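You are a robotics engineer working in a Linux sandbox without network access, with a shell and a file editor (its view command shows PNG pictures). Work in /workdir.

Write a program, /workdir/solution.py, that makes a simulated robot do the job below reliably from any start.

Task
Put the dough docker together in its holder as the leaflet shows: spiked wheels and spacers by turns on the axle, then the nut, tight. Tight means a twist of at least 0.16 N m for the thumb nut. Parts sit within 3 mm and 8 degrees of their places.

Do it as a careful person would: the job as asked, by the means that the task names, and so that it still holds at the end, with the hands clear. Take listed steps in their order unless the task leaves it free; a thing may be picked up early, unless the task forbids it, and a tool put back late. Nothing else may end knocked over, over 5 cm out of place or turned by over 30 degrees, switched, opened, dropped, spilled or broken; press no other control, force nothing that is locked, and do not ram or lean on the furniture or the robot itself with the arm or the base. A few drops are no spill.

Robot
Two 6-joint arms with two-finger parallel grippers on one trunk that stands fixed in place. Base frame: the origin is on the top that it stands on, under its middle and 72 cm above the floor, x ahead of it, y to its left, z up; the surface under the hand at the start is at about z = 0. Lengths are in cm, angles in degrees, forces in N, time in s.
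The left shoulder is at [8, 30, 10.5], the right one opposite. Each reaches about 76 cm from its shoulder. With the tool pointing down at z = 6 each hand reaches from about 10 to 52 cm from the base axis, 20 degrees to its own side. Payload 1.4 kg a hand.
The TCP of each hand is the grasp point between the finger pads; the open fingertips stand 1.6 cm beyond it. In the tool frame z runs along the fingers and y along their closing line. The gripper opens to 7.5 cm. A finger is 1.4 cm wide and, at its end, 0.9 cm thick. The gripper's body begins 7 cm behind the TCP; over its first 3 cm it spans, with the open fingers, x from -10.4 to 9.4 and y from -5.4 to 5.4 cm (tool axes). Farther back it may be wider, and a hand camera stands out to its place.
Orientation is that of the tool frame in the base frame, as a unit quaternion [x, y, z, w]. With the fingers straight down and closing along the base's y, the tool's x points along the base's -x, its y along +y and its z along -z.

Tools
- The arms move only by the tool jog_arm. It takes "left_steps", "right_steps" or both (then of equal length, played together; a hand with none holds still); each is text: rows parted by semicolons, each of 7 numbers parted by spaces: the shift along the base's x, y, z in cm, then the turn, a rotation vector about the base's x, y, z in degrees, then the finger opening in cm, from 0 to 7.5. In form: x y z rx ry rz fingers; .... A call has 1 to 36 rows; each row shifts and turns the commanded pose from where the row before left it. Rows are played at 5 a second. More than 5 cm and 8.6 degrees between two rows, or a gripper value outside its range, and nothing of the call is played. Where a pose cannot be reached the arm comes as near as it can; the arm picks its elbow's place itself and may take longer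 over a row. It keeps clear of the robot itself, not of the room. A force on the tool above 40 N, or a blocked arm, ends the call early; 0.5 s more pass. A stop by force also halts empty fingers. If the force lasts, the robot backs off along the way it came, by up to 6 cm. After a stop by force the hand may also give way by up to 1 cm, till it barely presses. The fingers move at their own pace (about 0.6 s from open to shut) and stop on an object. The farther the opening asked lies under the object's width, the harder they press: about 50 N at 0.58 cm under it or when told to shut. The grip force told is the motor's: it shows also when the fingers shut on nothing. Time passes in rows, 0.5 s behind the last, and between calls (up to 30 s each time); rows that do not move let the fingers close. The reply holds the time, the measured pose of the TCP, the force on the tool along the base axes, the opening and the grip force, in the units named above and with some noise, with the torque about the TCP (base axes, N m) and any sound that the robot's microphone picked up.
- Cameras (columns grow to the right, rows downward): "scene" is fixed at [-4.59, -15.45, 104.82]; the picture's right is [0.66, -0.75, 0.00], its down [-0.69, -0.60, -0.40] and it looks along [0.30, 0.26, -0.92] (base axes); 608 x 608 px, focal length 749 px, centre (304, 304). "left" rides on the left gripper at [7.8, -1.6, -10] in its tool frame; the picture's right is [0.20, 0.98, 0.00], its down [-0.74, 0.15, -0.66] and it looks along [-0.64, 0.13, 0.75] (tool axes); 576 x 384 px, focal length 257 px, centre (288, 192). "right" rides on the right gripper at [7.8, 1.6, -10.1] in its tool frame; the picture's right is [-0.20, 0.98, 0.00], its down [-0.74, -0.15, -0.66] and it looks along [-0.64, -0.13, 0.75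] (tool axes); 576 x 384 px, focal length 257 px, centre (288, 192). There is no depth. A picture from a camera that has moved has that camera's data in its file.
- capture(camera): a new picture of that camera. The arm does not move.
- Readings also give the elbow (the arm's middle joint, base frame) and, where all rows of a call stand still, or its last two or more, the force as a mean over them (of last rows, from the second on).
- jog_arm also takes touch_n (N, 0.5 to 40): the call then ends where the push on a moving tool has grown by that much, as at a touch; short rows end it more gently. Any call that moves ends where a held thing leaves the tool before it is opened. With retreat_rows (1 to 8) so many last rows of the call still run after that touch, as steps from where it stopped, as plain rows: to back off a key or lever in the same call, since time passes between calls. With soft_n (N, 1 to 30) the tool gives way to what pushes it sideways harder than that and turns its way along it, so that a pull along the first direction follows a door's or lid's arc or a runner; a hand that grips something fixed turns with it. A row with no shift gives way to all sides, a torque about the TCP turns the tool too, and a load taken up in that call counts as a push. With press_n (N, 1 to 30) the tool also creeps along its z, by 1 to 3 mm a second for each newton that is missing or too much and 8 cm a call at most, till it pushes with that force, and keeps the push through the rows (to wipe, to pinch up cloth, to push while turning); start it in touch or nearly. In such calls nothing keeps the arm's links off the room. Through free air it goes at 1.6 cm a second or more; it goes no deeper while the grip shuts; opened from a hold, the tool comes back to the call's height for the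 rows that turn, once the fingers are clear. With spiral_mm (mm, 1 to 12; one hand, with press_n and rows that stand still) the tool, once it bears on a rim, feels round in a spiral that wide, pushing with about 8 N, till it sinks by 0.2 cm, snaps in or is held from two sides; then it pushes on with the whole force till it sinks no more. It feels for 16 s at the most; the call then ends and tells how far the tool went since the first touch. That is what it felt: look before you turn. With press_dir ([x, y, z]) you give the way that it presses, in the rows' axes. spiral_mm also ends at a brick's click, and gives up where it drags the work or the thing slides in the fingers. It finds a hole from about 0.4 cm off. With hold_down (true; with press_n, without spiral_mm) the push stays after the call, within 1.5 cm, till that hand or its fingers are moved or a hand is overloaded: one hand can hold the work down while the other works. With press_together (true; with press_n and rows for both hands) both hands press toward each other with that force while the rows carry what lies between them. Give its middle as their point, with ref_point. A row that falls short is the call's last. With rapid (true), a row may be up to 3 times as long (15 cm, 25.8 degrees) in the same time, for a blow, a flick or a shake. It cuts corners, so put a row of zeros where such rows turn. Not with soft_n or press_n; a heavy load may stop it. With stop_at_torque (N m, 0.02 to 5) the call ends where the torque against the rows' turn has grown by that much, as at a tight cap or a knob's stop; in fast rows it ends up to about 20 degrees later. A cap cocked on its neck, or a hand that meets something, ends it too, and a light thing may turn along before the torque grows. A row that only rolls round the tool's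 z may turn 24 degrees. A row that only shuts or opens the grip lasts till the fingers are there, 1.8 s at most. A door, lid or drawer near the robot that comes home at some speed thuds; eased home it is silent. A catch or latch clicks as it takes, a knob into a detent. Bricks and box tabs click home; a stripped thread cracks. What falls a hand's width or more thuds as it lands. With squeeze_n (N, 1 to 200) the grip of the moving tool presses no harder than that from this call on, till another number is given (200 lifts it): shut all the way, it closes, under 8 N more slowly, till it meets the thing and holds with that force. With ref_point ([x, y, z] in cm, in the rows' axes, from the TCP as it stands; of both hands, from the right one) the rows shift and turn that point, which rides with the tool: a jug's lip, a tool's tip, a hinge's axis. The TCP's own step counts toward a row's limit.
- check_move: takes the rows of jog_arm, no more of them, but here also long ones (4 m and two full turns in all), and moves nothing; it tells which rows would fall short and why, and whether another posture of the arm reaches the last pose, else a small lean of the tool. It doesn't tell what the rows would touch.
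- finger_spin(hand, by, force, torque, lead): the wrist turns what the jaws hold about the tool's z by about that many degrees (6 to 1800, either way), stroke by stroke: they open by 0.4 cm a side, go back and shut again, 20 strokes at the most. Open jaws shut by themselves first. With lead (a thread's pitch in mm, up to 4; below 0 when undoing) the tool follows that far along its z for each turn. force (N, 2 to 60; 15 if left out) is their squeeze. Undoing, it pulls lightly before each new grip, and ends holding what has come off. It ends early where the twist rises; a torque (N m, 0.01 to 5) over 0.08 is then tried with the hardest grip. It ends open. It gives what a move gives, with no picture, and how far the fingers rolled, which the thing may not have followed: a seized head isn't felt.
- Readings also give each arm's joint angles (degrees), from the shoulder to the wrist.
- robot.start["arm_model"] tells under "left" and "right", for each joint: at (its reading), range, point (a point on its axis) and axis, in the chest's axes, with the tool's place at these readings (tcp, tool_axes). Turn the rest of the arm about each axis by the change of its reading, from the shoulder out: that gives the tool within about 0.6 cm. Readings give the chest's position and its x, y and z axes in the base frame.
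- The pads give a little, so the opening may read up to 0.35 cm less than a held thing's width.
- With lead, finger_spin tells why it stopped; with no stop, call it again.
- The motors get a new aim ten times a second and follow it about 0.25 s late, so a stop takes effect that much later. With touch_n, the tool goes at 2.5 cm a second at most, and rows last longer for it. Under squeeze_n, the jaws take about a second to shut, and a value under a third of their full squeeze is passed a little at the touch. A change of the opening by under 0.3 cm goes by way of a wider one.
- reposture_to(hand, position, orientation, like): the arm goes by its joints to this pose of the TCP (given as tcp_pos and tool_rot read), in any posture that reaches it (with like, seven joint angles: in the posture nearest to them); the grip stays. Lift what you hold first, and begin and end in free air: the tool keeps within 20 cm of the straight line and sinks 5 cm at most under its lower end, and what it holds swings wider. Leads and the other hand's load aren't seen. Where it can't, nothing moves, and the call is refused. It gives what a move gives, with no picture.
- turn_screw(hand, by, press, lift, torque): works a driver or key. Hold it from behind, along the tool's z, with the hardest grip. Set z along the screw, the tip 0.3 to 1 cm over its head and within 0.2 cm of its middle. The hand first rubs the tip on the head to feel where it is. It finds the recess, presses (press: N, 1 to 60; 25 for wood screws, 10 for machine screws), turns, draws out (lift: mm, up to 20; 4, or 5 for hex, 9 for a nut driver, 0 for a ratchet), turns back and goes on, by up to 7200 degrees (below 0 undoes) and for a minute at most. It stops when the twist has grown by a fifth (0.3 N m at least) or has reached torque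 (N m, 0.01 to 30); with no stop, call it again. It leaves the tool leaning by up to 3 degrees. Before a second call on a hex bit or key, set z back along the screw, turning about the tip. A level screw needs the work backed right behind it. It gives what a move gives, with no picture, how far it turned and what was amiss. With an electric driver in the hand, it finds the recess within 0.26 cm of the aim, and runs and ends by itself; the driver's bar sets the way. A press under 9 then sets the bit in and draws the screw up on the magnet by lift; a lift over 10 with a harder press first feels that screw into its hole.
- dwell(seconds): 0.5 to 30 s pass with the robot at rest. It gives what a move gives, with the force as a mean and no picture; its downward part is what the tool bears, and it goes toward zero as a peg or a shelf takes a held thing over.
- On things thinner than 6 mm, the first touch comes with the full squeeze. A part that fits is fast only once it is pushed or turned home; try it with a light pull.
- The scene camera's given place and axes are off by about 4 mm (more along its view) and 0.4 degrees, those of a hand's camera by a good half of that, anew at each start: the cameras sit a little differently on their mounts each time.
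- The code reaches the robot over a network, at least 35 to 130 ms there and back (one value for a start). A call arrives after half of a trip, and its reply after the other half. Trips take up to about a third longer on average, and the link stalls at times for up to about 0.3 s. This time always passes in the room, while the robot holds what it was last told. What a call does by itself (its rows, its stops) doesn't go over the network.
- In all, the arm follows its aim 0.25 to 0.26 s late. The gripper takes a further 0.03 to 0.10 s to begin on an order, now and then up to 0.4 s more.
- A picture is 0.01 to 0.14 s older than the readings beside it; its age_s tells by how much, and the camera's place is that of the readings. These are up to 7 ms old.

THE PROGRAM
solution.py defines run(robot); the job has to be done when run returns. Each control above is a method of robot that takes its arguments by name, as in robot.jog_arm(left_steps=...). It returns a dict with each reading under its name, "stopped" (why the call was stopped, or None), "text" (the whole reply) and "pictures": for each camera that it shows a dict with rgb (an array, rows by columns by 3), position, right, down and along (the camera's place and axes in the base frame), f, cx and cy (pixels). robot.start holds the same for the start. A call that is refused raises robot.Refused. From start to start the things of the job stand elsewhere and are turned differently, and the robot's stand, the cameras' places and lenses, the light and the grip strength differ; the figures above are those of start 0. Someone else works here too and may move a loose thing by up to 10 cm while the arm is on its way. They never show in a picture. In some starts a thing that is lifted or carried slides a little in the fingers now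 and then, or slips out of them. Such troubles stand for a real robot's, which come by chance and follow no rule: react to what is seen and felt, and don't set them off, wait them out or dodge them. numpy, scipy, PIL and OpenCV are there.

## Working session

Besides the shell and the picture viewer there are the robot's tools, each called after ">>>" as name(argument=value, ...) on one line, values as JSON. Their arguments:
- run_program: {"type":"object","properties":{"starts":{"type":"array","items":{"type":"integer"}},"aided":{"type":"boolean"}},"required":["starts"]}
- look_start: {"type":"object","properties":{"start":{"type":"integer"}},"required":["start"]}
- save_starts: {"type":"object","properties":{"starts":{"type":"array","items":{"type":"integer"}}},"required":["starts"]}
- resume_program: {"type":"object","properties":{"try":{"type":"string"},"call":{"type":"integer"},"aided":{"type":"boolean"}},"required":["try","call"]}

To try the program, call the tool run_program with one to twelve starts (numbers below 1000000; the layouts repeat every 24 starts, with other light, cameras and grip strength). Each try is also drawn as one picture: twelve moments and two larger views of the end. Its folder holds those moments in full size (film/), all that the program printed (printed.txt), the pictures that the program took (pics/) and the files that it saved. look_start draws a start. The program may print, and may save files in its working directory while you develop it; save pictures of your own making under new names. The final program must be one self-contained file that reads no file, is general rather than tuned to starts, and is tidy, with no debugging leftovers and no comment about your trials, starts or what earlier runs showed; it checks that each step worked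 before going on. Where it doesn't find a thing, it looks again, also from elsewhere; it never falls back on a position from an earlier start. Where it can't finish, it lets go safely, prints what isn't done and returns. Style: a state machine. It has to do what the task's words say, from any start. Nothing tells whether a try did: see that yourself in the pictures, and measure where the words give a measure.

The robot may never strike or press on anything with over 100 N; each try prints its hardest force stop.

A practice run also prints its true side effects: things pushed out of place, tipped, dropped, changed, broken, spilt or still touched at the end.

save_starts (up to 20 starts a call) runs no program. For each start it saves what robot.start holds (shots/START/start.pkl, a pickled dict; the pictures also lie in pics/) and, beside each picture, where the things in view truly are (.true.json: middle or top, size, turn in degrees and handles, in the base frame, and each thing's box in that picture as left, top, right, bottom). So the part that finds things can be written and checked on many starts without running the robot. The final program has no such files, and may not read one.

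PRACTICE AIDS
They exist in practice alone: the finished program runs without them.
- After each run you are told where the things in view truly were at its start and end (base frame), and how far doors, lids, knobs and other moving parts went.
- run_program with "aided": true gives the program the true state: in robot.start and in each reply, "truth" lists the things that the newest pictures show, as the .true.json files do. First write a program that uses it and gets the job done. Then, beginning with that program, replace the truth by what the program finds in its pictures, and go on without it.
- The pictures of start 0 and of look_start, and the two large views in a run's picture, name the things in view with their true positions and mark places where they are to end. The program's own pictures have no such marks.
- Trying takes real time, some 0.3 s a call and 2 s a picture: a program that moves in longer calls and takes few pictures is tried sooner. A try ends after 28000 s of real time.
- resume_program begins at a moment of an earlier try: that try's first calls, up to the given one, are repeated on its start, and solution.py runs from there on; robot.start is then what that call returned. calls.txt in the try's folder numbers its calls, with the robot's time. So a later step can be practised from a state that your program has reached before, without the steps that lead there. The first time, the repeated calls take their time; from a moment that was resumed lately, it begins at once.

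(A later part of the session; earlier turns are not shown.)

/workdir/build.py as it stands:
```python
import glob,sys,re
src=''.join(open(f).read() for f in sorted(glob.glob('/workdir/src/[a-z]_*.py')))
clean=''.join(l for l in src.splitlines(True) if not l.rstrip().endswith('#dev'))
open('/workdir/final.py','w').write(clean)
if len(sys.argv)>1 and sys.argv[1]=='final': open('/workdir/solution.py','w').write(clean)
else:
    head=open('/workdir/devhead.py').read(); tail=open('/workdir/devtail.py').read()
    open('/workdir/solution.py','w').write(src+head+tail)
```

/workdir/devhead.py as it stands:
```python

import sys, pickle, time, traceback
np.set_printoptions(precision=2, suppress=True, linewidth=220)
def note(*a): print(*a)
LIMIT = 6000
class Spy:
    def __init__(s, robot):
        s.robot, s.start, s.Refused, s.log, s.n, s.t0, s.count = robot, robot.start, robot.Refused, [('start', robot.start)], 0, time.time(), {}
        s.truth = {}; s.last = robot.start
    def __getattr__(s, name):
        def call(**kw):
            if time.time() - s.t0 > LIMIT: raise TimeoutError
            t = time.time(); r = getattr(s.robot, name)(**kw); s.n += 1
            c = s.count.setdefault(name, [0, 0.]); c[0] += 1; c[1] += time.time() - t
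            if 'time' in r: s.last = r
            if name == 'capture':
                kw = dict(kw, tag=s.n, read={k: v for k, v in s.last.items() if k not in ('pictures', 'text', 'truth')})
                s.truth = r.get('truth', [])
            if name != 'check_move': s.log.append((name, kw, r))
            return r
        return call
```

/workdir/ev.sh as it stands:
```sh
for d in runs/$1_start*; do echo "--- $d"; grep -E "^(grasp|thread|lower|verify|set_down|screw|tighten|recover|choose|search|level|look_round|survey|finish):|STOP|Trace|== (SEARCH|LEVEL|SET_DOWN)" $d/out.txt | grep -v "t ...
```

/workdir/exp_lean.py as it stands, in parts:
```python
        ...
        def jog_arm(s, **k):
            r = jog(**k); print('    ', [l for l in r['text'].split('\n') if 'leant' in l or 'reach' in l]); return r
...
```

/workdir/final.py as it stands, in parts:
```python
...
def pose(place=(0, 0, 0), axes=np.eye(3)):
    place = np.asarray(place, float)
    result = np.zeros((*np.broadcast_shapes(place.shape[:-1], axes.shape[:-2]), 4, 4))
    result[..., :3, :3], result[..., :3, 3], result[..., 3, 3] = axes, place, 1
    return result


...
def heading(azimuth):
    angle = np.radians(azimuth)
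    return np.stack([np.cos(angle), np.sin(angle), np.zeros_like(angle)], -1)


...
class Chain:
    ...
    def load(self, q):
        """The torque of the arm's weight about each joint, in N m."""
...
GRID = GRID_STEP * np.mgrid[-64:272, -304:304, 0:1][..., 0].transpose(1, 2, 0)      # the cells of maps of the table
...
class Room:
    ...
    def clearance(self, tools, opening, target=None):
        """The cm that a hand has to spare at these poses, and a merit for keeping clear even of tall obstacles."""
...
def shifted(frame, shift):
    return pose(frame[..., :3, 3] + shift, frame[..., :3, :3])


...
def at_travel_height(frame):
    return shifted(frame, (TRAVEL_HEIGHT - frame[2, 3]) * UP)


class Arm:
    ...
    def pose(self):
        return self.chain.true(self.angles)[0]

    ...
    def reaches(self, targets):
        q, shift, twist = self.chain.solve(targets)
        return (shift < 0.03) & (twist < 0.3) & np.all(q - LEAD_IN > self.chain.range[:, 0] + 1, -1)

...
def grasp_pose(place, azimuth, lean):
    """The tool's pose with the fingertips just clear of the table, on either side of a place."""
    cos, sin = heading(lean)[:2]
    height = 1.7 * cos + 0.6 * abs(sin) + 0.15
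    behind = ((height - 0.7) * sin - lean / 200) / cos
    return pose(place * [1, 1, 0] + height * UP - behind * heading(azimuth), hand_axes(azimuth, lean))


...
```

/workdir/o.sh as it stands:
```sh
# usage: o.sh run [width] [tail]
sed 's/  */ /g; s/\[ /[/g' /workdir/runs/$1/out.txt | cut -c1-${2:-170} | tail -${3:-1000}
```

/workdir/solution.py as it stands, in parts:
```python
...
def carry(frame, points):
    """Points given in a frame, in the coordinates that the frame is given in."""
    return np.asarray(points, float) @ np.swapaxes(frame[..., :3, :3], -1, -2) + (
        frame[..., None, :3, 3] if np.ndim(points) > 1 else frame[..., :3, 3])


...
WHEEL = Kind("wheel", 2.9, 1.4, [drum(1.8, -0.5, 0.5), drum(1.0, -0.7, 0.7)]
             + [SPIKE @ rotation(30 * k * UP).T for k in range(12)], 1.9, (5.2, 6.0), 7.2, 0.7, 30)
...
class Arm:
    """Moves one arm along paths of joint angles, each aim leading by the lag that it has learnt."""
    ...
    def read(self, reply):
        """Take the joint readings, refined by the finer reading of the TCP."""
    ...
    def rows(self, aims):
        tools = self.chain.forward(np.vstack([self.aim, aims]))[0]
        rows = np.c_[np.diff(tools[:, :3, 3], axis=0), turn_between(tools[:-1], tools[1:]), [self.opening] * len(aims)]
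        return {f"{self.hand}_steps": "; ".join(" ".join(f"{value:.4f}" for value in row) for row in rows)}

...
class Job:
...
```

```bash
cd /workdir; sh ev.sh 030 220 10; grep -h -c settle runs/030*/out.txt; grep -h "sunk" runs/030*/out.txt | awk '{print $2}' | sort -n | tr '\n' ' '; for d in runs/030*; do grep "twist" $d/out.txt | tail -1; done
```

```text
--- runs/030_start28
STOP left ["left hand out of reach, approached as far as the arm can: row 2 (row 2: the arm would meet the robot's body; short by 1.2 cm and 0.0 degrees)"]
grasp: the left arm was stopped: a pose was out of reach
grasp: the wheel is not where it was
--- runs/030_start31
--- runs/030_start32
STOP right ["right hand out of reach, approached as far as the arm can: row 6 (row 6: the arm would meet the robot's body; short by 0.4 cm and 0.0 degrees)"]
grasp: the right arm was stopped: a pose was out of reach
--- runs/030_start33
STOP right ["right hand out of reach, approached as far as the arm can: row 1 (row 1: the arm can't take that pose from this posture; short by 0.0 cm and 3.0 degrees)"]
--- runs/030_start34
grasp: the spacer is not where it was
--- runs/030_start35
--- runs/030_start37
grasp: the wheel is not where it was
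--- runs/030_start38
== SET_DOWN 3
grasp: the wheel is not where it was
49
46
47
45
43
49
45
68
-0.00 0.48 0.55 0.56 0.58 0.60 0.60 0.62 0.64 0.64 0.66 0.69 0.69 0.71 0.73 0.73 0.75 0.75 0.75 0.75 0.75 0.76 0.76 0.77 0.78 0.78 0.78 0.79 0.79 0.79 0.80 0.80 0.80 0.80 0.80 0.81 0.81 0.81 0.81 0.81 0.82 0.83 0.83 0.83 0.83 0.83 0.84 0.84 0.84 0.84 0.84 0.85 0.85 0.85 0.85 0.85 0.85 0.86 0.86 0.86 0.87 0.87 0.88 0.88 0.89 0.90 0.90 0.91 0.92 0.93 0.93 0.94 0.94 0.96 0.96 0.97 0.99 1.01 1.05 1.06 1.09       twist 0.40 - 0.10 3.08 [-1.4, -8.0, -0.2]
      twist 0.40 - 0.08 3.02 [-1.0, -3.3, -0.1]
      twist 0.43 - 0.09 3.03 [-1.9, -4.0, -0.5]
      twist 0.41 - 0.09 3.02 [-1.7, -5.2, 0.0]
      twist 0.46 - 0.11 3.01 [-4.4, 1.8, 0.2]
      twist 0.51 - 0.10 3.05 [-0.1, -4.1, -0.4]
      twist 0.39 - 0.08 3.06 [-1.6, -6.9, 0.4]
      twist 0.47 - 0.09 3.05 [-0.3, -3.5, 1.0]
```

View /workdir/runs/030_start38/film.png

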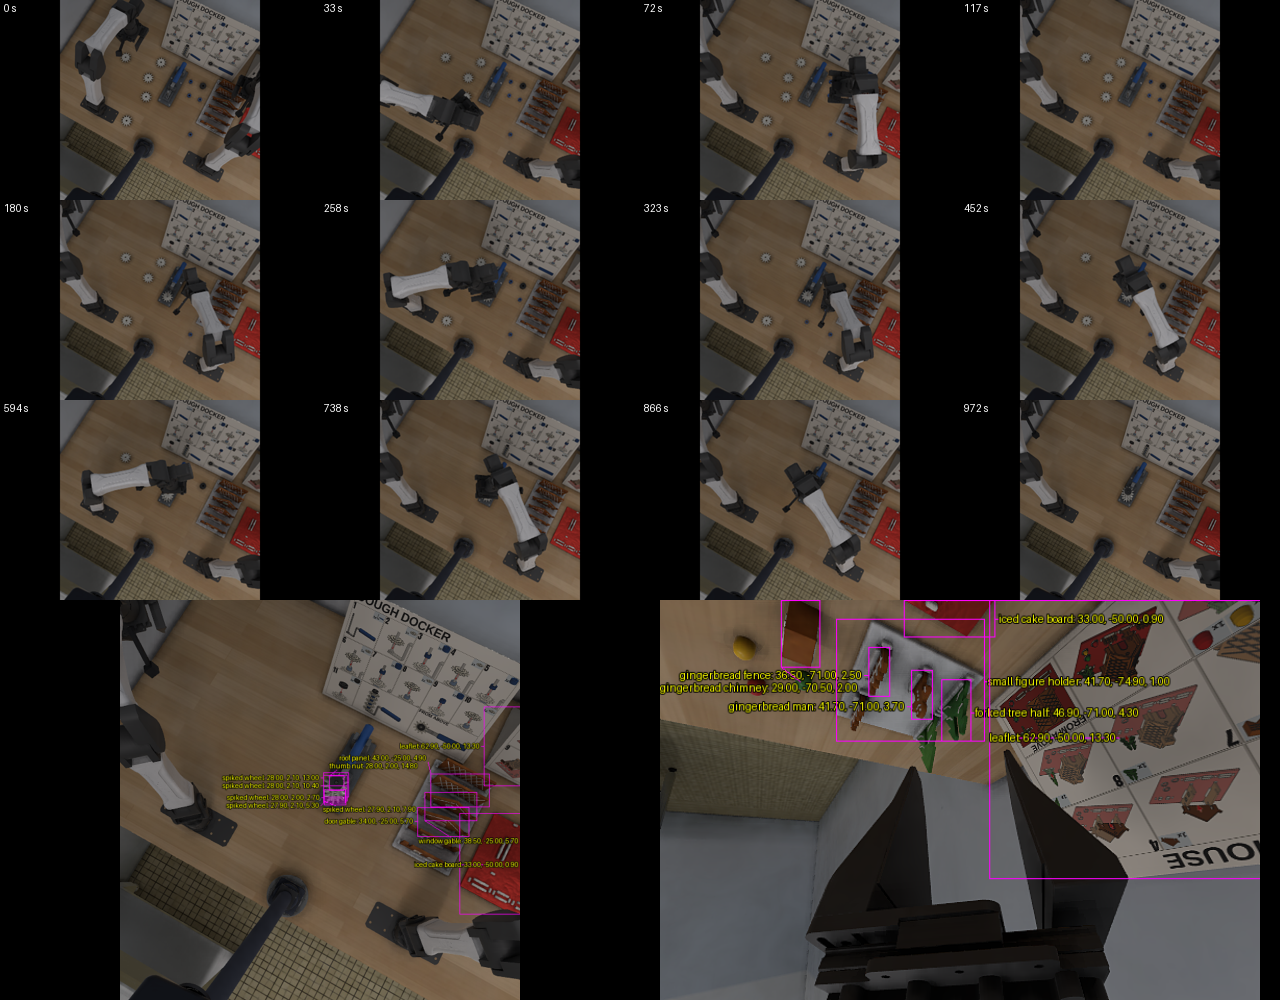

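```bash
cd /workdir; grep -h -o "heard: [a-z ,]*" runs/0[23]*/out.txt | sort | uniq -c; cat > exp_drop2.py <<'E'

LIMIT = 5200
rng = np.random.default_rng(int(time.time() * 1000) % 100000)
_thread, _play, _rows = Job.thread, Arm.play, Arm.rows
FUSE = {'rows': None, 'count': {}}
def thread(self):
    n = FUSE['count'].get(self.seated, 0)
    FUSE['rows'] = int(rng.integers(3, 52)) if self.kind is WHEEL and n < 3 else None
    FUSE['count'][self.seated] = n + 1; FUSE['job'] = self
    try: return _thread(self)
    finally: FUSE['rows'] = None
Job.thread = thread
def play(self, aims, **options):
    n = FUSE['rows']
    if n is None: return _play(self, aims, **options)
    if n >= len(aims):
        FUSE['rows'] -= len(aims); return _play(self, aims, **options)
    FUSE['rows'] = None; job = FUSE['job']
    aims = aims[max(0, n + 3 - 36):n + 3]; k = len(aims) - 3 if len(aims) > 3 else 0
    text = self.rows(aims)[self.hand + '_steps'].split('; ')
    text = [r if i < k else ' '.join(r.split()[:6] + ['6.3']) for i, r in enumerate(text)]
    reply = self.robot.jog_arm(**{self.hand + '_steps': '; '.join(text + ['0 0 0 0 0 0 6.3'])}); self.read(reply)
    self.aim, self.lost = (self.reading if reply['stopped'] else aims[-1]), True
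    print('DROP', self.robot.n, carry(self.pose, job.held) - job.tip.place)
    return 'dropped on purpose'
Arm.play = play
E
python build.py; cat exp_drop2.py >> solution.py
```

```text
      3 heard: thud
```

>>> run_program(starts=[43,45,46,24,25,26,27,29], aided=true)

```text
start 43: the program ran to its end; ended at 1802 s after 734 calls; force stops 0; side effects: none; picture: runs/031_start43/film.png
truly, at the start (base frame, cm): spiked wheel middle [17.0, 12.5, 0.7], turned -102.0 degrees; spacer middle [15.1, -13.7, 0.6], turned 117.0 degrees; spiked wheel middle [29.1, 36.5, 0.7], turned 41.0 degrees; spacer middle [18.6, -0.6, 0.6], turned -113.0 degrees; spiked wheel middle [36.4, 13.5, 0.7], turned -96.0 degrees; spacer middle [20.0, 4.4, 0.6], turned 153.0 degrees; spiked wheel middle [26.6, 24.0, 0.7], turned 17.0 degrees; spacer middle [36.4, -8.5, 0.6], turned -116.0 degrees; spiked wheel middle [39.3, 22.2, 0.7], turned 23.0 degrees; thumb nut middle [44.0, -4.6, 0.9], turned 92.0 degrees; window gable middle [38.5, -25.0, 5.7], turned -90.0 degrees; roof panel middle [43.0, -25.0, 4.9], turned -90.0 degrees; door gable middle [34.0, -25.0, 5.7], turned -90.0 degrees; roof panel middle [47.5, -25.0, 4.9], turned -90.0 degrees; large panel holder middle [36.3, -25.0, 1.0], turned -90.0 degrees; gingerbread wall middle [29.5, -25.0, 3.3], turned -90.0 degrees
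truly, at the end (base frame, cm): spiked wheel middle [28.0, 2.0, 7.9], turned -142.0 degrees; spiked wheel middle [28.0, 2.1, 13.0], turned 176.0 degrees; spiked wheel middle [28.0, 2.0, 5.3], turned 128.0 degrees; spiked wheel middle [28.0, 2.1, 2.7], turned -32.0 degrees; spiked wheel middle [28.0, 2.1, 10.4], turned -84.0 degrees; thumb nut middle [28.0, 2.1, 14.8], turned -123.0 degrees; iced cake board middle [33.0, -50.0, 0.9], turned -90.0 degrees; gingerbread man middle [41.7, -71.0, 3.7], turned -90.0 degrees; gingerbread fence middle [36.5, -71.0, 2.5], turned -90.0 degrees; gingerbread chimney middle [29.0, -70.5, 2.0], turned -90.0 degrees; forked tree half middle [46.9, -71.0, 4.3], turned -90.0 degrees; small figure holder middle [41.7, -74.9, 1.0], turned -90.0 degrees; leaflet middle [62.9, -50.0, 13.3], turned -90.0 degrees; door gable middle [34.0, -25.0, 5.7], turned -90.0 degrees; window gable middle [38.5, -25.0, 5.7], turned -90.0 degrees; roof panel middle [43.0, -25.0, 4.9], turned -90.0 degrees
seated 9 tight True setbacks 15 real 3830 cpu 559 sim 1801.8 {'jog_arm': (433, 2476), 'capture': (205, 273), 'check_move': (96, 215)}

start 45: the program ran to its end; ended at 1189 s after 542 calls; force stops 0; side effects: docker wheel3 on the floor; picture: runs/031_start45/film.png
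truly, at the start (base frame, cm): spiked wheel middle [18.9, 17.8, 0.7], turned -35.0 degrees; spacer middle [20.0, 10.9, 0.6], turned 176.0 degrees; spiked wheel middle [29.3, 40.8, 0.7], turned -47.0 degrees; spacer middle [23.2, 0.0, 0.6], turned -126.0 degrees; spiked wheel middle [33.3, 18.8, 0.7], turned -179.0 degrees; spacer middle [37.7, -5.6, 0.6], turned 68.0 degrees; spiked wheel middle [39.1, 33.7, 0.7], turned 38.0 degrees; spacer middle [27.5, -2.9, 0.6], turned -58.0 degrees; spiked wheel middle [45.6, 18.3, 0.7], turned 36.0 degrees; thumb nut middle [43.9, -1.4, 0.9], turned 51.0 degrees; window gable middle [38.5, -20.0, 5.7], turned -90.0 degrees; roof panel middle [43.0, -20.0, 4.9], turned -90.0 degrees; door gable middle [34.0, -20.0, 5.7], turned -90.0 degrees; roof panel middle [47.5, -20.0, 4.9], turned -90.0 degrees; large panel holder middle [36.3, -20.0, 1.0], turned -90.0 degrees; gingerbread wall middle [29.5, -20.0, 3.3], turned -90.0 degrees
truly, at the end (base frame, cm): spiked wheel middle [27.9, 7.1, 5.3], turned 13.0 degrees; spiked wheel middle [28.0, 7.0, 10.4], turned -172.0 degrees; spiked wheel middle [27.9, 7.1, 2.7], turned -147.0 degrees; spacer middle [28.0, 7.0, 11.7], turned 128.0 degrees; spiked wheel middle [28.0, 7.1, 7.9], turned 7.0 degrees; thumb nut middle [43.9, -1.4, 0.9], turned 51.0 degrees; gingerbread man middle [41.7, -66.0, 3.7], turned -90.0 degrees; gingerbread fence middle [36.5, -66.0, 2.5], turned -90.0 degrees; gingerbread chimney middle [29.0, -65.5, 2.0], turned -90.0 degrees; forked tree half middle [46.9, -66.0, 4.3], turned -90.0 degrees; small figure holder middle [41.7, -69.9, 1.0], turned -90.0 degrees; iced cake board middle [33.0, -45.0, 0.9], turned -90.0 degrees; leaflet middle [62.9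, -45.0, 13.3], turned -90.0 degrees; door gable middle [34.0, -20.0, 5.7], turned -90.0 degrees; window gable middle [38.5, -20.0, 5.7], turned -90.0 degrees; roof panel middle [43.0, -20.0, 4.9], turned -90.0 degrees
seated 8 tight False setbacks 11 real 2090 cpu 429 sim 1189.4 {'jog_arm': (262, 873), 'capture': (168, 238), 'check_move': (111, 236), 'reposture_to': (1, 1)}

start 46: the program ran to its end; ended at 1318 s after 529 calls; force stops 0; side effects: none; picture: runs/031_start46/film.png
truly, at the start (base frame, cm): spiked wheel middle [16.4, 4.4, 0.7], turned -147.0 degrees; spacer middle [26.4, -8.8, 0.6], turned 88.0 degrees; spiked wheel middle [17.3, 15.2, 0.7], turned -41.0 degrees; spacer middle [20.5, -6.0, 0.6], turned -68.0 degrees; spiked wheel middle [32.8, 15.4, 0.7], turned -112.0 degrees; spacer middle [37.4, -7.7, 0.6], turned -2.0 degrees; spiked wheel middle [33.9, 28.1, 0.7], turned -175.0 degrees; spacer middle [30.6, -12.8, 0.6], turned -101.0 degrees; spiked wheel middle [41.6, 18.7, 0.7], turned 77.0 degrees; thumb nut middle [37.1, -12.8, 0.9], turned 86.0 degrees; window gable middle [38.5, -25.0, 5.7], turned -90.0 degrees; roof panel middle [43.0, -25.0, 4.9], turned -90.0 degrees; door gable middle [34.0, -25.0, 5.7], turned -90.0 degrees; roof panel middle [47.5, -25.0, 4.9], turned -90.0 degrees; large panel holder middle [36.3, -25.0, 1.0], turned -90.0 degrees; gingerbread wall middle [29.5, -25.0, 3.3], turned -90.0 degrees
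truly, at the end (base frame, cm): spiked wheel middle [27.9, 1.9, 10.4], turned -70.0 degrees; spiked wheel middle [28.0, 2.0, 2.7], turned -36.0 degrees; spiked wheel middle [27.9, 2.0, 7.9], turned 165.0 degrees; spiked wheel middle [27.9, 1.9, 13.0], turned 64.0 degrees; spacer middle [27.9, 1.9, 11.7], turned -37.0 degrees; spiked wheel middle [27.9, 2.0, 5.3], turned 92.0 degrees; thumb nut middle [28.0, 2.0, 14.8], turned 74.0 degrees; iced cake board middle [33.0, -50.0, 0.9], turned -90.0 degrees; gingerbread fence middle [36.5, -71.0, 2.5], turned -90.0 degrees; gingerbread man middle [41.7, -71.0, 3.7], turned -90.0 degrees; gingerbread chimney middle [29.0, -70.5, 2.0], turned -90.0 degrees; forked tree half middle [46.9, -71.0, 4.3], turned -90.0 degrees; small figure holder middle [41.7, -74.9, 1.0], turned -90.0 degrees; leaflet middle [62.9, -50.0, 13.3], turned -90.0 degrees; door gable middle [34.0, -25.0, 5.7], turned -90.0 degrees; window gable middle [38.5, -25.0, 5.7], turned -90.0 degrees
seated 9 tight True setbacks 10 real 2654 cpu 322 sim 1317.6 {'jog_arm': (327, 1788), 'capture': (146, 205), 'check_move': (56, 97)}

start 24: the program ran to its end; ended at 1129 s after 604 calls; force stops 0; side effects: none; picture: runs/031_start24/film.png
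truly, at the start (base frame, cm): spiked wheel middle [6.8, 14.6, 0.7], turned 77.0 degrees; spacer middle [18.0, -6.4, 0.6], turned 61.0 degrees; spiked wheel middle [18.6, 17.7, 0.7], turned 120.0 degrees; spacer middle [11.9, -4.0, 0.6], turned -147.0 degrees; spiked wheel middle [21.3, 8.5, 0.7], turned -12.0 degrees; spacer middle [23.5, -8.1, 0.6], turned 54.0 degrees; spiked wheel middle [33.3, 24.3, 0.7], turned -145.0 degrees; spacer middle [24.3, -13.3, 0.6], turned -151.0 degrees; spiked wheel middle [39.6, 14.8, 0.7], turned 154.0 degrees; thumb nut middle [31.0, -7.7, 0.9], turned -56.0 degrees; roof panel middle [38.0, -25.0, 4.9], turned -90.0 degrees; roof panel middle [42.5, -25.0, 4.9], turned -90.0 degrees; window gable middle [33.5, -25.0, 5.7], turned -90.0 degrees; door gable middle [29.0, -25.0, 5.7], turned -90.0 degrees; large panel holder middle [31.3, -25.0, 1.0], turned -90.0 degrees; gingerbread wall middle [24.5, -25.0, 3.3], turned -90.0 degrees
truly, at the end (base frame, cm): spiked wheel middle [23.0, 2.0, 10.4], turned 130.0 degrees; spiked wheel middle [23.0, 2.0, 2.7], turned 50.0 degrees; spacer middle [23.0, 2.0, 9.2], turned -162.0 degrees; spiked wheel middle [9.8, 20.2, 0.7], turned -29.0 degrees; spiked wheel middle [23.0, 2.0, 7.9], turned 39.0 degrees; spacer middle [22.9, 2.0, 11.7], turned -140.0 degrees; spiked wheel middle [23.0, 2.0, 5.3], turned 126.0 degrees; thumb nut middle [31.0, -7.7, 0.9], turned -56.0 degrees; gingerbread man middle [36.7, -71.0, 3.7], turned -90.0 degrees; forked tree half middle [41.9, -71.0, 4.3], turned -90.0 degrees; gingerbread fence middle [31.5, -71.0, 2.5], turned -90.0 degrees; iced cake board middle [28.0, -50.0, 0.9], turned -90.0 degrees; gingerbread chimney middle [24.0, -70.5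, 2.0], turned -90.0 degrees; leaflet middle [57.9, -50.0, 13.3], turned -90.0 degrees; small figure holder middle [36.7, -74.9, 1.0], turned -90.0 degrees; roof panel middle [38.0, -25.0, 4.9], turned -90.0 degrees
seated 8 tight False setbacks 7 real 2056 cpu 410 sim 1129.0 {'jog_arm': (257, 882), 'capture': (160, 212), 'check_move': (187, 252)}

start 25: the program ran to its end; ended at 1349 s after 600 calls; force stops 0; side effects: none; picture: runs/031_start25/film.png
truly, at the start (base frame, cm): spiked wheel middle [8.6, 8.4, 0.7], turned 52.0 degrees; spacer middle [17.4, 6.1, 0.6], turned 22.0 degrees; spiked wheel middle [28.8, 38.7, 0.7], turned -46.0 degrees; spacer middle [12.6, -8.9, 0.6], turned -123.0 degrees; spiked wheel middle [32.5, 17.5, 0.7], turned -76.0 degrees; spacer middle [35.3, -3.6, 0.6], turned 121.0 degrees; spiked wheel middle [21.8, 17.1, 0.7], turned 110.0 degrees; spacer middle [41.6, -9.0, 0.6], turned -88.0 degrees; spiked wheel middle [42.1, 18.2, 0.7], turned 170.0 degrees; thumb nut middle [41.0, -3.5, 0.9], turned -79.0 degrees; window gable middle [38.5, -20.0, 5.7], turned -90.0 degrees; roof panel middle [43.0, -20.0, 4.9], turned -90.0 degrees; door gable middle [34.0, -20.0, 5.7], turned -90.0 degrees; roof panel middle [47.5, -20.0, 4.9], turned -90.0 degrees; large panel holder middle [36.3, -20.0, 1.0], turned -90.0 degrees; gingerbread wall middle [29.5, -20.0, 3.3], turned -90.0 degrees
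truly, at the end (base frame, cm): spiked wheel middle [28.0, 6.9, 5.3], turned 108.0 degrees; spiked wheel middle [27.9, 6.9, 10.4], turned -66.0 degrees; spiked wheel middle [27.9, 6.9, 7.9], turned -81.0 degrees; spiked wheel middle [15.2, 36.0, 0.7], turned -122.0 degrees; spacer middle [27.9, 7.0, 11.7], turned -176.0 degrees; spiked wheel middle [27.9, 7.0, 2.7], turned 100.0 degrees; thumb nut middle [41.0, -3.5, 0.9], turned -79.0 degrees; gingerbread man middle [41.7, -66.0, 3.7], turned -90.0 degrees; gingerbread fence middle [36.5, -66.0, 2.5], turned -90.0 degrees; gingerbread chimney middle [29.0, -65.5, 2.0], turned -90.0 degrees; forked tree half middle [46.9, -66.0, 4.3], turned -90.0 degrees; small figure holder middle [41.7, -69.9, 1.0], turned -90.0 degrees; iced cake board middle [33.0, -45.0, 0.9], turned -90.0 degrees; leaflet middle [62.9, -45.0, 13.3], turned -90.0 degrees; door gable middle [34.0, -20.0, 5.7], turned -90.0 degrees; window gable middle [38.5, -20.0, 5.7], turned -90.0 degrees
seated 8 tight False setbacks 10 real 2274 cpu 481 sim 1349.3 {'jog_arm': (302, 1017), 'capture': (178, 230), 'check_move': (120, 238)}

start 26: the program ran to its end; ended at 1382 s after 556 calls; force stops 0; side effects: none; picture: runs/031_start26/film.png
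truly, at the start (base frame, cm): spiked wheel middle [12.2, 4.5, 0.7], turned -86.0 degrees; spacer middle [13.6, -7.2, 0.6], turned -29.0 degrees; spiked wheel middle [13.0, 17.5, 0.7], turned -39.0 degrees; spacer middle [20.3, -13.7, 0.6], turned 71.0 degrees; spiked wheel middle [28.4, 20.0, 0.7], turned -85.0 degrees; spacer middle [20.2, -3.0, 0.6], turned 66.0 degrees; spiked wheel middle [37.6, 36.4, 0.7], turned -41.0 degrees; spacer middle [24.7, -4.2, 0.6], turned 66.0 degrees; spiked wheel middle [37.9, 18.6, 0.7], turned 148.0 degrees; thumb nut middle [42.5, -2.2, 0.9], turned 31.0 degrees; window gable middle [38.5, -20.0, 5.7], turned -90.0 degrees; roof panel middle [43.0, -20.0, 4.9], turned -90.0 degrees; door gable middle [34.0, -20.0, 5.7], turned -90.0 degrees; roof panel middle [47.5, -20.0, 4.9], turned -90.0 degrees; large panel holder middle [36.3, -20.0, 1.0], turned -90.0 degrees; gingerbread wall middle [29.5, -20.0, 3.3], turned -90.0 degrees
truly, at the end (base frame, cm): spiked wheel middle [28.0, 6.9, 7.9], turned 124.0 degrees; spiked wheel middle [27.9, 7.0, 5.3], turned -87.0 degrees; spacer middle [27.9, 7.0, 11.7], turned 134.0 degrees; spiked wheel middle [27.9, 7.0, 2.7], turned -55.0 degrees; spiked wheel middle [28.0, 7.0, 13.0], turned -161.0 degrees; spiked wheel middle [28.0, 7.0, 10.4], turned -116.0 degrees; thumb nut middle [28.0, 7.0, 14.8], turned 92.0 degrees; gingerbread man middle [41.7, -66.0, 3.7], turned -90.0 degrees; gingerbread fence middle [36.5, -66.0, 2.5], turned -90.0 degrees; gingerbread chimney middle [29.0, -65.5, 2.0], turned -90.0 degrees; forked tree half middle [46.9, -66.0, 4.3], turned -90.0 degrees; small figure holder middle [41.7, -69.9, 1.0], turned -90.0 degrees; iced cake board middle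 [33.0, -45.0, 0.9], turned -90.0 degrees; leaflet middle [62.9, -45.0, 13.3], turned -90.0 degrees; door gable middle [34.0, -20.0, 5.7], turned -90.0 degrees; window gable middle [38.5, -20.0, 5.7], turned -90.0 degrees
seated 9 tight True setbacks 12 real 2772 cpu 358 sim 1381.5 {'jog_arm': (338, 1821), 'capture': (157, 221), 'check_move': (61, 123)}

start 27: the program did not end by itself; ended at 1146 s after 454 calls; force stops 0; side effects: docker wheel2 on the floor; picture: runs/031_start27/film.png
truly, at the start (base frame, cm): spiked wheel middle [9.6, 9.6, 0.7], turned 144.0 degrees; spacer middle [14.7, 1.5, 0.6], turned 106.0 degrees; spiked wheel middle [22.9, 26.5, 0.7], turned 96.0 degrees; spacer middle [13.1, -9.9, 0.6], turned 148.0 degrees; spiked wheel middle [31.9, 18.4, 0.7], turned -92.0 degrees; spacer middle [25.8, -5.5, 0.6], turned 30.0 degrees; spiked wheel middle [36.9, 31.7, 0.7], turned -161.0 degrees; spacer middle [20.5, -0.2, 0.6], turned -116.0 degrees; spiked wheel middle [40.0, 21.4, 0.7], turned 173.0 degrees; thumb nut middle [34.3, 0.0, 0.9], turned -151.0 degrees; window gable middle [38.5, -20.0, 5.7], turned -90.0 degrees; roof panel middle [43.0, -20.0, 4.9], turned -90.0 degrees; door gable middle [34.0, -20.0, 5.7], turned -90.0 degrees; roof panel middle [47.5, -20.0, 4.9], turned -90.0 degrees; large panel holder middle [36.3, -20.0, 1.0], turned -90.0 degrees; gingerbread wall middle [29.5, -20.0, 3.3], turned -90.0 degrees
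truly, at the end (base frame, cm): spiked wheel middle [28.0, 7.0, 2.7], turned 75.0 degrees; spacer middle [28.0, 7.1, 9.2], turned -146.0 degrees; spiked wheel middle [27.9, 7.0, 7.9], turned 46.0 degrees; spacer middle [13.1, -9.9, 0.6], turned 148.0 degrees; spiked wheel middle [28.0, 7.0, 5.3], turned 119.0 degrees; spiked wheel middle [21.4, 8.6, 0.9], turned 111.0 degrees; thumb nut middle [34.3, 0.0, 0.9], turned -151.0 degrees; gingerbread man middle [41.7, -66.0, 3.7], turned -90.0 degrees; gingerbread fence middle [36.5, -66.0, 2.5], turned -90.0 degrees; gingerbread chimney middle [29.0, -65.5, 2.0], turned -90.0 degrees; forked tree half middle [46.9, -66.0, 4.3], turned -90.0 degrees; iced cake board middle [33.0, -45.0, 0.9], turned -90.0 degrees; small figure holder middle [41.7, -69.9, 1.0], turned -90.0 degrees; leaflet middle [62.9, -45.0, 13.3], turned -90.0 degrees; door gable middle [34.0, -20.0, 5.7], turned -90.0 degrees; window gable middle [38.5, -20.0, 5.7], turned -90.0 degrees

start 29: the program ran to its end; ended at 2072 s after 1025 calls; force stops 0; side effects: none; picture: runs/031_start29/film.png
truly, at the start (base frame, cm): spiked wheel middle [14.6, 10.4, 0.7], turned 77.0 degrees; spacer middle [8.9, 3.8, 0.6], turned -82.0 degrees; spiked wheel middle [16.2, 22.1, 0.7], turned 155.0 degrees; spacer middle [12.0, -12.5, 0.6], turned -163.0 degrees; spiked wheel middle [33.4, 12.0, 0.7], turned -81.0 degrees; spacer middle [31.7, -9.9, 0.6], turned 83.0 degrees; spiked wheel middle [30.3, 29.5, 0.7], turned -2.0 degrees; spacer middle [16.4, -7.3, 0.6], turned -2.0 degrees; spiked wheel middle [42.3, 11.9, 0.7], turned -156.0 degrees; thumb nut middle [38.6, -10.1, 0.9], turned -28.0 degrees; roof panel middle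 [38.0, -25.0, 4.9], turned -90.0 degrees; roof panel middle [42.5, -25.0, 4.9], turned -90.0 degrees; window gable middle [33.5, -25.0, 5.7], turned -90.0 degrees; door gable middle [29.0, -25.0, 5.7], turned -90.0 degrees; large panel holder middle [31.3, -25.0, 1.0], turned -90.0 degrees; gingerbread wall middle [24.5, -25.0, 3.3], turned -90.0 degrees
truly, at the end (base frame, cm): spiked wheel middle [23.0, 1.9, 2.7], turned -45.0 degrees; spiked wheel middle [22.9, 2.0, 10.4], turned 55.0 degrees; spacer middle [23.0, 2.0, 11.7], turned -136.0 degrees; spiked wheel middle [22.9, 1.9, 5.3], turned -100.0 degrees; spiked wheel middle [23.0, 2.0, 7.9], turned -75.0 degrees; spiked wheel middle [3.8, -6.5, 0.7], turned 55.0 degrees; thumb nut middle [38.6, -10.1, 0.9], turned -28.0 degrees; gingerbread man middle [36.7, -71.0, 3.7], turned -90.0 degrees; forked tree half middle [41.9, -71.0, 4.3], turned -90.0 degrees; gingerbread fence middle [31.5, -71.0, 2.5], turned -90.0 degrees; iced cake board middle [28.0, -50.0, 0.9], turned -90.0 degrees; leaflet middle [57.9, -50.0, 13.3], turned -90.0 degrees; gingerbread chimney middle [24.0, -70.5, 2.0], turned -90.0 degrees; small figure holder middle [36.7, -74.9, 1.0], turned -90.0 degrees; roof panel middle [38.0, -25.0, 4.9], turned -90.0 degrees; window gable middle [33.5, -25.0, 5.7], turned -90.0 degrees
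seated 8 tight False setbacks 16 real 3673 cpu 802 sim 2071.8 {'jog_arm': (458, 1622), 'capture': (290, 383), 'check_move': (274, 565), 'reposture_to': (3, 3)}
```

```bash
cd /workdir; ls -la runs/031_start27; tail -5 runs/031_start27/printed.txt | cut -c1-300; sh o.sh 031_start27 200 22; grep -c DROP runs/031*/out.txt; dmesg 2>/dev/null | tail -3; free -m
```

```text
total 1296
drwxr-xr-x  4 agent agent    4096 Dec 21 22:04 .
drwxr-xr-x 74 agent agent    4096 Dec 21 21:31 ..
-rw-r--r--  1 agent agent    9140 Jan  1  1970 calls.txt
drwxr-xr-x  2 agent agent    4096 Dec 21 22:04 film
-rw-r--r--  1 agent agent 1178031 Jan  1  1970 film.png
-rw-r--r--  1 agent agent   30773 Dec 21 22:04 out.txt
drwxr-xr-x  2 agent agent   12288 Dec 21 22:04 pics
-rw-r--r--  1 agent agent       0 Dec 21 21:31 printed.txt
-rw-r--r--  1 agent agent   71068 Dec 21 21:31 solution.py
 [439 left [] ['ODD', [('spiked wheel', [21.4, 8.6, 0.9], 11)]] ]
 located 0.66 True [-0.77 1.38]
 [441 left [] ['ODD', [('spiked wheel', [21.4, 8.6, 0.9], 11)]] ]
 located 0.31 False [-4.76 -4.64]
grasp: the wheel is not where it was
== RECOVER 6
 [444 left [] ['ODD', [('spiked wheel', [21.4, 8.6, 0.9], 11)]] ]
== LOOK_ROUND 6
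 [446 scene [] ['ODD', [('spiked wheel', [21.4, 8.6, 0.9], 11)]] ]
 marks [('spacer', 46, array([13.11, -9.66])), ('nut', 76, array([34.3 , 0.27])), ('wheel', 0, array([21.34, 8.89]))]
== CHOOSE 6
plan [21.34 8.89 0.7 ] left 10.0 40 False merit 0.46 spare -0.01 seen 1
== GRASP 6
 [449 left [] ['ODD', [('spiked wheel', [21.4, 8.6, 0.9], 11)]] ]
 located 0.43 False [0.42 -0.6 ]
grasp: the wheel is not where it was
== RECOVER 6
 [452 left [] ['ODD', [('spiked wheel', [21.4, 8.6, 0.9], 11)]] ]
== LOOK_ROUND 6
 [454 scene [] ['ODD', [('spiked wheel', [21.4, 8.6, 0.9], 11)]] ]
 marks [('spacer', 47, array([13.13, -9.66])), ('nut', 78, array([34.32, 0.27])), ('wheel', 0, array([21.36, 8.9 ]))]
== CHOOSE 6
runs/031_start24/out.txt:6
runs/031_start25/out.txt:8
runs/031_start26/out.txt:12
runs/031_start27/out.txt:9
runs/031_start29/out.txt:12
runs/031_start43/out.txt:15
runs/031_start45/out.txt:9
runs/031_start46/out.txt:10
               total        used        free      shared  buff/cache   available
Mem:            3987         309        3728          13         147        3677
Swap:              0           0           0
```

```bash
cd /workdir; for s in 24 25 29 45; do echo "--- $s"; grep -n "DROP" runs/031_start$s/out.txt | tail -1; sh o.sh 031_start$s 170 1000 | tac | awk '/DROP/{exit} {print}' | tac | grep -v "^ \[" | cut -c1-150 | uniq -c | awk 'NR<22' ; done; for s in 43 46 26; do sh ev.sh 031 100 100 | awk "/start$s/{f=1;next} /---/{f=0} f" | sort | uniq -c; done
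```

```text
--- 24
441:DROP 324 [-0.02 -0.12  0.51]
      1 thread: the left arm was stopped: dropped on purpose
      1 == RECOVER 6
      1 == VERIFY 6
      1  share 0.99
      1 == CHOOSE 7
      1 plan [24.7 -13.27 0.61] right 70.0 0 False merit 0.36 spare 0.83 seen 1
      1 == GRASP 7
      1  located 0.92 True [-0.23 -0.07]
      1  located 0.91 True [0.05 0.16]
      1  settle [-0.12 0.12 -0.02] [-0.17 -0.07 0.49] [0.55 0.6 0.64 -0.78 0.53 0.42]
      1  settle [-0.05 0.04 0.01] [-0.26 -0.13 -0.03] [0.65 0.66 0.58 -0.71 0.74 0.74]
      1  down [0.04 0.07 0.05] [0.14 -0.23 0.38] [-1.2, -2.5, 1.1]
      1  held [-0. 0. 0.47] yaw -10.0 [-0.01 0.11 0.11]
      1 == SET_DOWN 7
      1 == CHOOSE 7
      1 plan [12.13 -6.01 0.6 ] right 80.0 20 True merit 2.60 spare 1.50 seen 1
      1 == GRASP 7
      1  located 0.91 True [0.08 -0.47]
      1  located 0.91 True [0.05 0.38]
      1  settle [-0.04 0.1 0.1 ] [-0.11 -0.35 0.03] [0.96 0.65 0.41 -0.58 1.11 0.83]
      1  down [-0.01 0.05 0.02] [-0.01 -0.03 0.22] [0.8, -0.5, 2.3]
--- 25
485:DROP 377 [-0.04  0.02  0.49]
      1 thread: the left arm was stopped: dropped on purpose
      1 == RECOVER 6
      1 == VERIFY 6
      1  share 1.00
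      1 == CHOOSE 7
      1 plan [20.03 -4.08 0.6 ] right 60.0 25 True merit 2.60 spare 1.50 seen 1
      1 == GRASP 7
      1  located 0.92 True [-0.18 0.67]
      1  located 0.92 True [1.14 -0.34]
      1  settle [-0.16 -0.13 -0.12] [-0.47 -0.19 -0.04] [0.7 -0.14 0.15 0.14 0.54 0.47]
      1  settle [-0.07 -0.04 -0.11] [-0.17 -0.14 -0.13] [0.83 -0.12 0.27 -0.05 0.69 0.68]
      1  down [0.1 -0.15 -0.16] [0.03 -0.14 -0.11] [0.4, -0.2, 1.4]
      1  down [0.06 -0.13 0.01] [0.09 -0.13 -0.05] [-1.7, -1.5, 1.7]
      1  bore fit 0.88 [-0.52 0.88] 1.79
      1  held [-0.27 -0.04 0.67] yaw 0.0 [-0.03 -0.08 0.18]
      1 == THREAD 7
      1  entry 60.0
      1  tip fit 0.91 [0.12 -0.24]
      1  bore fit 0.95 [-0.7 0.12] 1.79
      1  miss [0.08 0.07 -1.76]
      1  settle [0.08 0.07 0.74] [1.29 -0.83 -0.2 ] [0.63 -1.34 0.16 -0.59 0.63 0.68]
--- 29
906:DROP 777 [-8.1  -7.26  5.01]
      1 thread: the left arm was stopped: dropped on purpose
      1 == RECOVER 8
      1 == VERIFY 8
      1  share 0.04
      1  tip fit 0.90 [-0.36 0.24]
      1 == LOOK_ROUND 8
      1  marks [('nut', 111, array([38.68, -10.54]))]
      1 == CHOOSE 8
      1 == SEARCH 8
      1 == LOOK_ROUND 8
      1  marks [('nut', 122, array([38.62, -10.53])), ('wheel', 2, array([3.95, -6.64]))]
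      1 == CHOOSE 8
      1 plan [3.95 -6.64 0.7 ] right 115.0 40 False merit 1.98 spare 0.88 seen 1
      1  right hand would fall short: row 20, 21, 22, 23, 24, 25, 26, 27 (row 20: the arm would meet the robot's body; short by 1.3 cm and 2.0 degrees; no cle
      1 plan [3.95 -6.64 0.7 ] right 130.0 40 False merit 1.88 spare 0.78 seen 1
      1  right hand would fall short: row 26 (row 26: the arm would meet the robot's body; short by 0.5 cm and 0.0 degrees; another posture of the arm reaches
      1 plan [3.95 -6.64 0.7 ] right 115.0 35 False merit 0.49 spare -0.00 seen 1
      1  right hand would fall short: row 21, 22, 23, 24, 25, 26, 27 (row 21: the arm would meet the robot's body; short by 1.2 cm and 1.0 degrees; no clear p
      1 plan [3.95 -6.64 0.7 ] right 100.0 40 False merit 0.13 spare -0.12 seen 1
      1  right hand would fall short: row 19, 20, 21, 22, 23, 24, 25, 26 (row 19: the arm would meet the robot's body; short by 1.0 cm and 2.0 degrees; no cle
      1 plan [3.95 -6.64 0.7 ] right 130.0 35 False merit 0.12 spare -0.13 seen 1
--- 45
428:DROP 318 [0.72 0.01 5.72]
      1 thread: the left arm was stopped: dropped on purpose
      1 == RECOVER 6
      1 == VERIFY 6
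      1  share 0.01
      1  tip fit 0.36 [-6.72 -7.14]
      1 == LEVEL 6
      1 == VERIFY 6
      1  share 1.00
      1 == CHOOSE 7
      1 plan [37.36 -4.9 0.63] right 0.0 25 True merit 2.50 spare 1.50 seen 1
      1 == GRASP 7
      1  located 0.90 True [0.23 -0.34]
      1  located 0.88 True [0.3 -0.82]
      1  settle [-0.25 -0.11 -0.31] [-0.36 0.04 -0.08] [0.36 0.23 0.97 -0.54 0.69 0.38]
      1  settle [-0.01 0.13 0.03] [0.15 -0.26 0.03] [0.5 0.18 0.75 -0.66 0.69 0.48]
      1  settle [0.01 0.06 0.07] [0.04 -0.26 -0.07] [0.54 0.14 0.73 -0.64 0.85 0.57]
      1  down [0.01 -0.09 -0.05] [-0.28 0. -0.09] [1.0, -0.2, 2.2]
      1  bore fit 0.90 [0.82 0.48] 1.71
      1  held [-0.2 0.03 0.76] yaw 0.0 [-0. -0.09 0.07]
      1 == THREAD 7
      1  entry 60.0
      1 == SET_DOWN 4
      1 == SET_DOWN 8
      1 == SET_DOWN 9
      3 thread: the left arm was stopped: dropped on purpose
      1 == LEVEL 0
      1 == LEVEL 6
      1 == SET_DOWN 9
      4 thread: the left arm was stopped: dropped on purpose
      1 thread: the right arm was stopped: dropped on purpose
      1 == LEVEL 0
      1 == SET_DOWN 7
      3 thread: the left arm was stopped: dropped on purpose
```

```bash
cd /workdir; for s in 24 25 45; do echo "--- $s"; sh o.sh 031_start$s 130 1000 | grep -E "^DROP|marks|^no |== SEARCH|== FINISH" | cut -c1-250 | uniq -c | tail -24; done; sh o.sh 031_start24 190 1000 | grep -A1 "^plan \[9" | grep -v "^--" | head -30;  sh o.sh 031_start25 190 1000 | grep -A1 "^plan \[15" | grep -v "^--" | head -10; cat exp_lean.py | head -30
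```

```text
--- 24
      1 DROP 69 [0.64 1.35 4.3 ]
      1  marks [('wheel', 6, array([7.38, 14.65])), ('wheel', 9, array([19.11, 17.81])), ('wheel', 14, array([33.84, 24.43])), ('wheel', 1
      1  marks [('wheel', 7, array([7.36, 14.64])), ('wheel', 18, array([33.83, 24.43])), ('wheel', 22, array([40.11, 14.92])), ('spacer',
      1 DROP 97 [0.08 11.06 4.57]
      1  marks [('wheel', 8, array([7.36, 14.64])), ('wheel', 22, array([33.82, 24.43])), ('wheel', 25, array([40.11, 14.93])), ('spacer',
      1 DROP 121 [-15.8 12.7 5.08]
      1  marks [('wheel', 26, array([33.76, 24.43])), ('wheel', 27, array([40.04, 14.92])), ('spacer', 13, array([12.38, -3.94])), ('space
      1 DROP 221 [-0.08 -0.02 3.69]
      1  marks [('spacer', 20, array([12.35, -3.94])), ('spacer', 32, array([24.72, -13.28])), ('nut', 29, array([31.46, -7.58])), ('wheel
      1 DROP 297 [0.32 0.03 5.65]
      1  marks [('spacer', 34, array([24.7 , -13.28])), ('nut', 34, array([31.43, -7.58])), ('wheel', 20, array([10.19, 20.25])), ('wheel'
      1 DROP 324 [-0.02 -0.12 0.51]
      1 == SEARCH 8
      1  marks [('nut', 49, array([31.5 , -7.58])), ('wheel', 27, array([10.25, 20.26]))]
      1 == SEARCH 8
      1  marks [('nut', 54, array([31.5 , -7.58])), ('wheel', 29, array([10.25, 20.25]))]
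      1 == SEARCH 8
      1  marks [('nut', 64, array([31.5 , -7.57])), ('wheel', 33, array([10.25, 20.26]))]
      1 == SEARCH 8
      1 no wheel can be seen and reached
      1 == FINISH 8
--- 25
      1  marks [('wheel', 13, array([28.4 , 38.65])), ('wheel', 16, array([41.85, 18.18])), ('spacer', 9, array([12.33, -8.99])), ('spacer
      1  marks [('wheel', 14, array([28.42, 38.64])), ('wheel', 20, array([41.86, 18.17])), ('spacer', 12, array([12.34, -8.99])), ('space
      1 DROP 149 [0.2 0.16 5.41]
      1  marks [('wheel', 15, array([28.41, 38.62])), ('spacer', 18, array([12.33, -8.99])), ('spacer', 28, array([35.1 , -3.61])), ('spac
      1 DROP 170 [0.1 0.01 4.22]
      1  marks [('wheel', 16, array([28.41, 38.62])), ('spacer', 20, array([12.31, -8.98])), ('spacer', 32, array([35.08, -3.62])), ('spac
      1 DROP 191 [-3.31 10.36 0.22]
      1  marks [('wheel', 17, array([28.41, 38.62])), ('spacer', 22, array([12.31, -8.98])), ('spacer', 34, array([35.09, -3.61])), ('spac
      1 DROP 246 [-3.06 10.17 5.51]
      1  marks [('wheel', 20, array([28.38, 38.6 ])), ('spacer', 25, array([12.29, -8.99])), ('spacer', 39, array([41.35, -9.11])), ('nut'
      1 DROP 264 [-0.02 0.09 3.62]
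      1  marks [('spacer', 27, array([12.29, -8.99])), ('spacer', 42, array([41.35, -9.11])), ('nut', 39, array([40.72, -3.58])), ('wheel'
      1 DROP 303 [-0.02 0.04 3.83]
      1  marks [('spacer', 31, array([12.29, -8.99])), ('spacer', 44, array([41.35, -9.11])), ('nut', 42, array([40.72, -3.58])), ('wheel'
      1 DROP 377 [-0.04 0.02 0.49]
      1 == SEARCH 8
      1  marks [('nut', 62, array([40.7 , -3.59])), ('wheel', 8, array([14.86, 35.77]))]
      1 == SEARCH 8
      1  marks [('nut', 75, array([40.68, -3.59])), ('wheel', 10, array([14.84, 35.74]))]
      1 == SEARCH 8
      1  marks [('nut', 85, array([40.72, -3.59])), ('wheel', 14, array([14.9 , 35.75]))]
      1 == SEARCH 8
      1 no wheel can be seen and reached
      1 == FINISH 8
--- 45
      1 DROP 86 [-8.94 10.7 5.25]
      1  marks [('wheel', 9, array([28.34, 41.57])), ('wheel', 13, array([38.17, 34.46])), ('wheel', 14, array([44.8 , 19.12])), ('spacer'
      1 DROP 104 [0.03 0.03 0.43]
      1 DROP 137 [17.69 11.85 4.98]
      1  marks [('wheel', 10, array([28.5 , 41.62])), ('wheel', 14, array([38.34, 34.51])), ('spacer', 15, array([19.35, 11.59])), ('space
      1 DROP 154 [-0.02 0.04 3.63]
      1  marks [('wheel', 11, array([28.55, 41.62])), ('spacer', 16, array([19.4 , 11.59])), ('spacer', 32, array([27.03, -2.28])), ('spac
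      1  marks [('wheel', 13, array([28.57, 41.63])), ('spacer', 17, array([19.42, 11.61])), ('spacer', 33, array([27.06, -2.27])), ('spac
      1 DROP 181 [-0.01 0.04 4.12]
      1  marks [('wheel', 14, array([28.54, 41.66])), ('spacer', 20, array([19.37, 11.6 ])), ('spacer', 36, array([27.01, -2.28])), ('spac
      1  marks [('wheel', 17, array([28.58, 41.63])), ('spacer', 44, array([27.06, -2.3 ])), ('spacer', 42, array([37.31, -4.91])), ('nut'
      1 DROP 259 [0.4 0.6 5.58]
      1 DROP 298 [5.68 11.16 5.73]
      1  marks [('spacer', 47, array([37.36, -4.9 ])), ('nut', 44, array([43.5 , -0.57])), ('wheel', 1, array([33.97, 24.12]))]
      1 DROP 318 [0.72 0.01 5.72]
      1 == SEARCH 8
      1  marks [('nut', 62, array([43.51, -0.59]))]
      1 == SEARCH 8
      1  marks [('nut', 71, array([43.51, -0.6 ]))]
      1 == SEARCH 8
      1  marks [('nut', 81, array([43.51, -0.6 ]))]
      1 == SEARCH 8
      1 no wheel can be seen and reached
      1 == FINISH 8

def run(robot):
    job = Job(robot); L, R = job.arms
    jog = robot.jog_arm
    class P:
        def __getattr__(s, n): return getattr(robot, n)
        def jog_arm(s, **k):
            r = jog(**k); print('    ', [l for l in r['text'].split('\n') if 'leant' in l or 'reach' in l]); return r
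    L.robot = R.robot = P()
    R.park(); L.park()
    def shot(): robot.capture(camera='scene')
    for rq in (None, [-32.9, 25, 110, 50, 90, 0], [32.9, -16.1, 98.6, 67.9, 89.7, -5.5]):
        if rq is not None:
            L.move(np.array([40, 10, 80, 70, 90, 0.]))
            if rq[0] < 0: R.move(R.solve(pose((38, -55, 22), hand_axes(-35, 35))))
            else: R.move(R.solve(pose((10, -66, 22), hand_axes(-85, 35))))
            print('right', R.angles, R.chain.forward(R.angles)[1])
        for q in ([60, 41, 35, 80, 116, 61], [81.9, 41.1, 30.5, 86, 116.5, 61.2], [83., 54.1, 33.5, 84.3, 114.2, 68.7], [81.9, 41.1, 30.5, 86, 116.5, 61.2]):
            print(q)
            try: L.move(np.array(q))
            except Setback as e: print(e)
            if q[0] == 83: shot()
```

```bash
cd /workdir; cat > t15.py <<'E'
import pickle,numpy as np,importlib.util
spec=importlib.util.spec_from_file_location('f','/workdir/final.py'); f=importlib.util.module_from_spec(spec); import sys; sys.modules['f']=f; spec.loader.exec_module(f)
np.set_printoptions(precision=1,suppress=True,linewidth=200)
class R: start=pickle.load(open('/workdir/shots/0/start.pkl','rb')); Refused=Exception
job=f.Job(R); L=job.arms[0]; print(L.chain.range, L.chain.foot)
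job.room.holder=f.pose((28,2,0)); job.room.unknown_distance=np.full(f.GRID.shape[:2],10.)
az=np.arange(-180,180,15.)
print('        ',' '.join('%4d'%a for a in az))
for r in (8,10,12,14):
    for lean in (-30,-20,-10,0,10,20,30):
        p=L.chain.foot+r*f.heading(0.); g=f.grasp_pose(p,az,lean)
        ok=L.reaches(g)&L.reaches(f.shifted(g,4*f.UP)); top=L.reaches(f.at_travel_height(g)); sp=job.room.clearance(g,7.2)[0]
        print('%3d %4d'%(r,lean),' '.join(('%4.1f'%s if t else '%3.0f*'%s) if o else '   .' for o,s,t in zip(ok,sp,top)))
E
python t15.py
```

```text
[[-148.  173.]
 [ -88.  118.]
 [   2.  175.]
 [ -88.   88.]
 [   2.  178.]
 [-118.  118.]] [ 6. 30.  0.]
         -180 -165 -150 -135 -120 -105  -90  -75  -60  -45  -30  -15    0   15   30   45   60   75   90  105  120  135  150  165Traceback (most recent call last):
  File "/workdir/t15.py", line 12, in <module>
    ok=L.reaches(g)&L.reaches(f.shifted(g,4*f.UP)); top=L.reaches(f.at_travel_height(g)); sp=job.room.clearance(g,7.2)[0]
                                                                  ~~~~~~~~~~~~~~~~~~^^^
  File "/workdir/final.py", line 638, in at_travel_height
    return shifted(frame, (TRAVEL_HEIGHT - frame[2, 3]) * UP)
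                          ~~~~~~~~~~~~~~~~~~~~~~~~~~~~~~^~~~
ValueError: operands could not be broadcast together with shapes (4,) (3,) 
```

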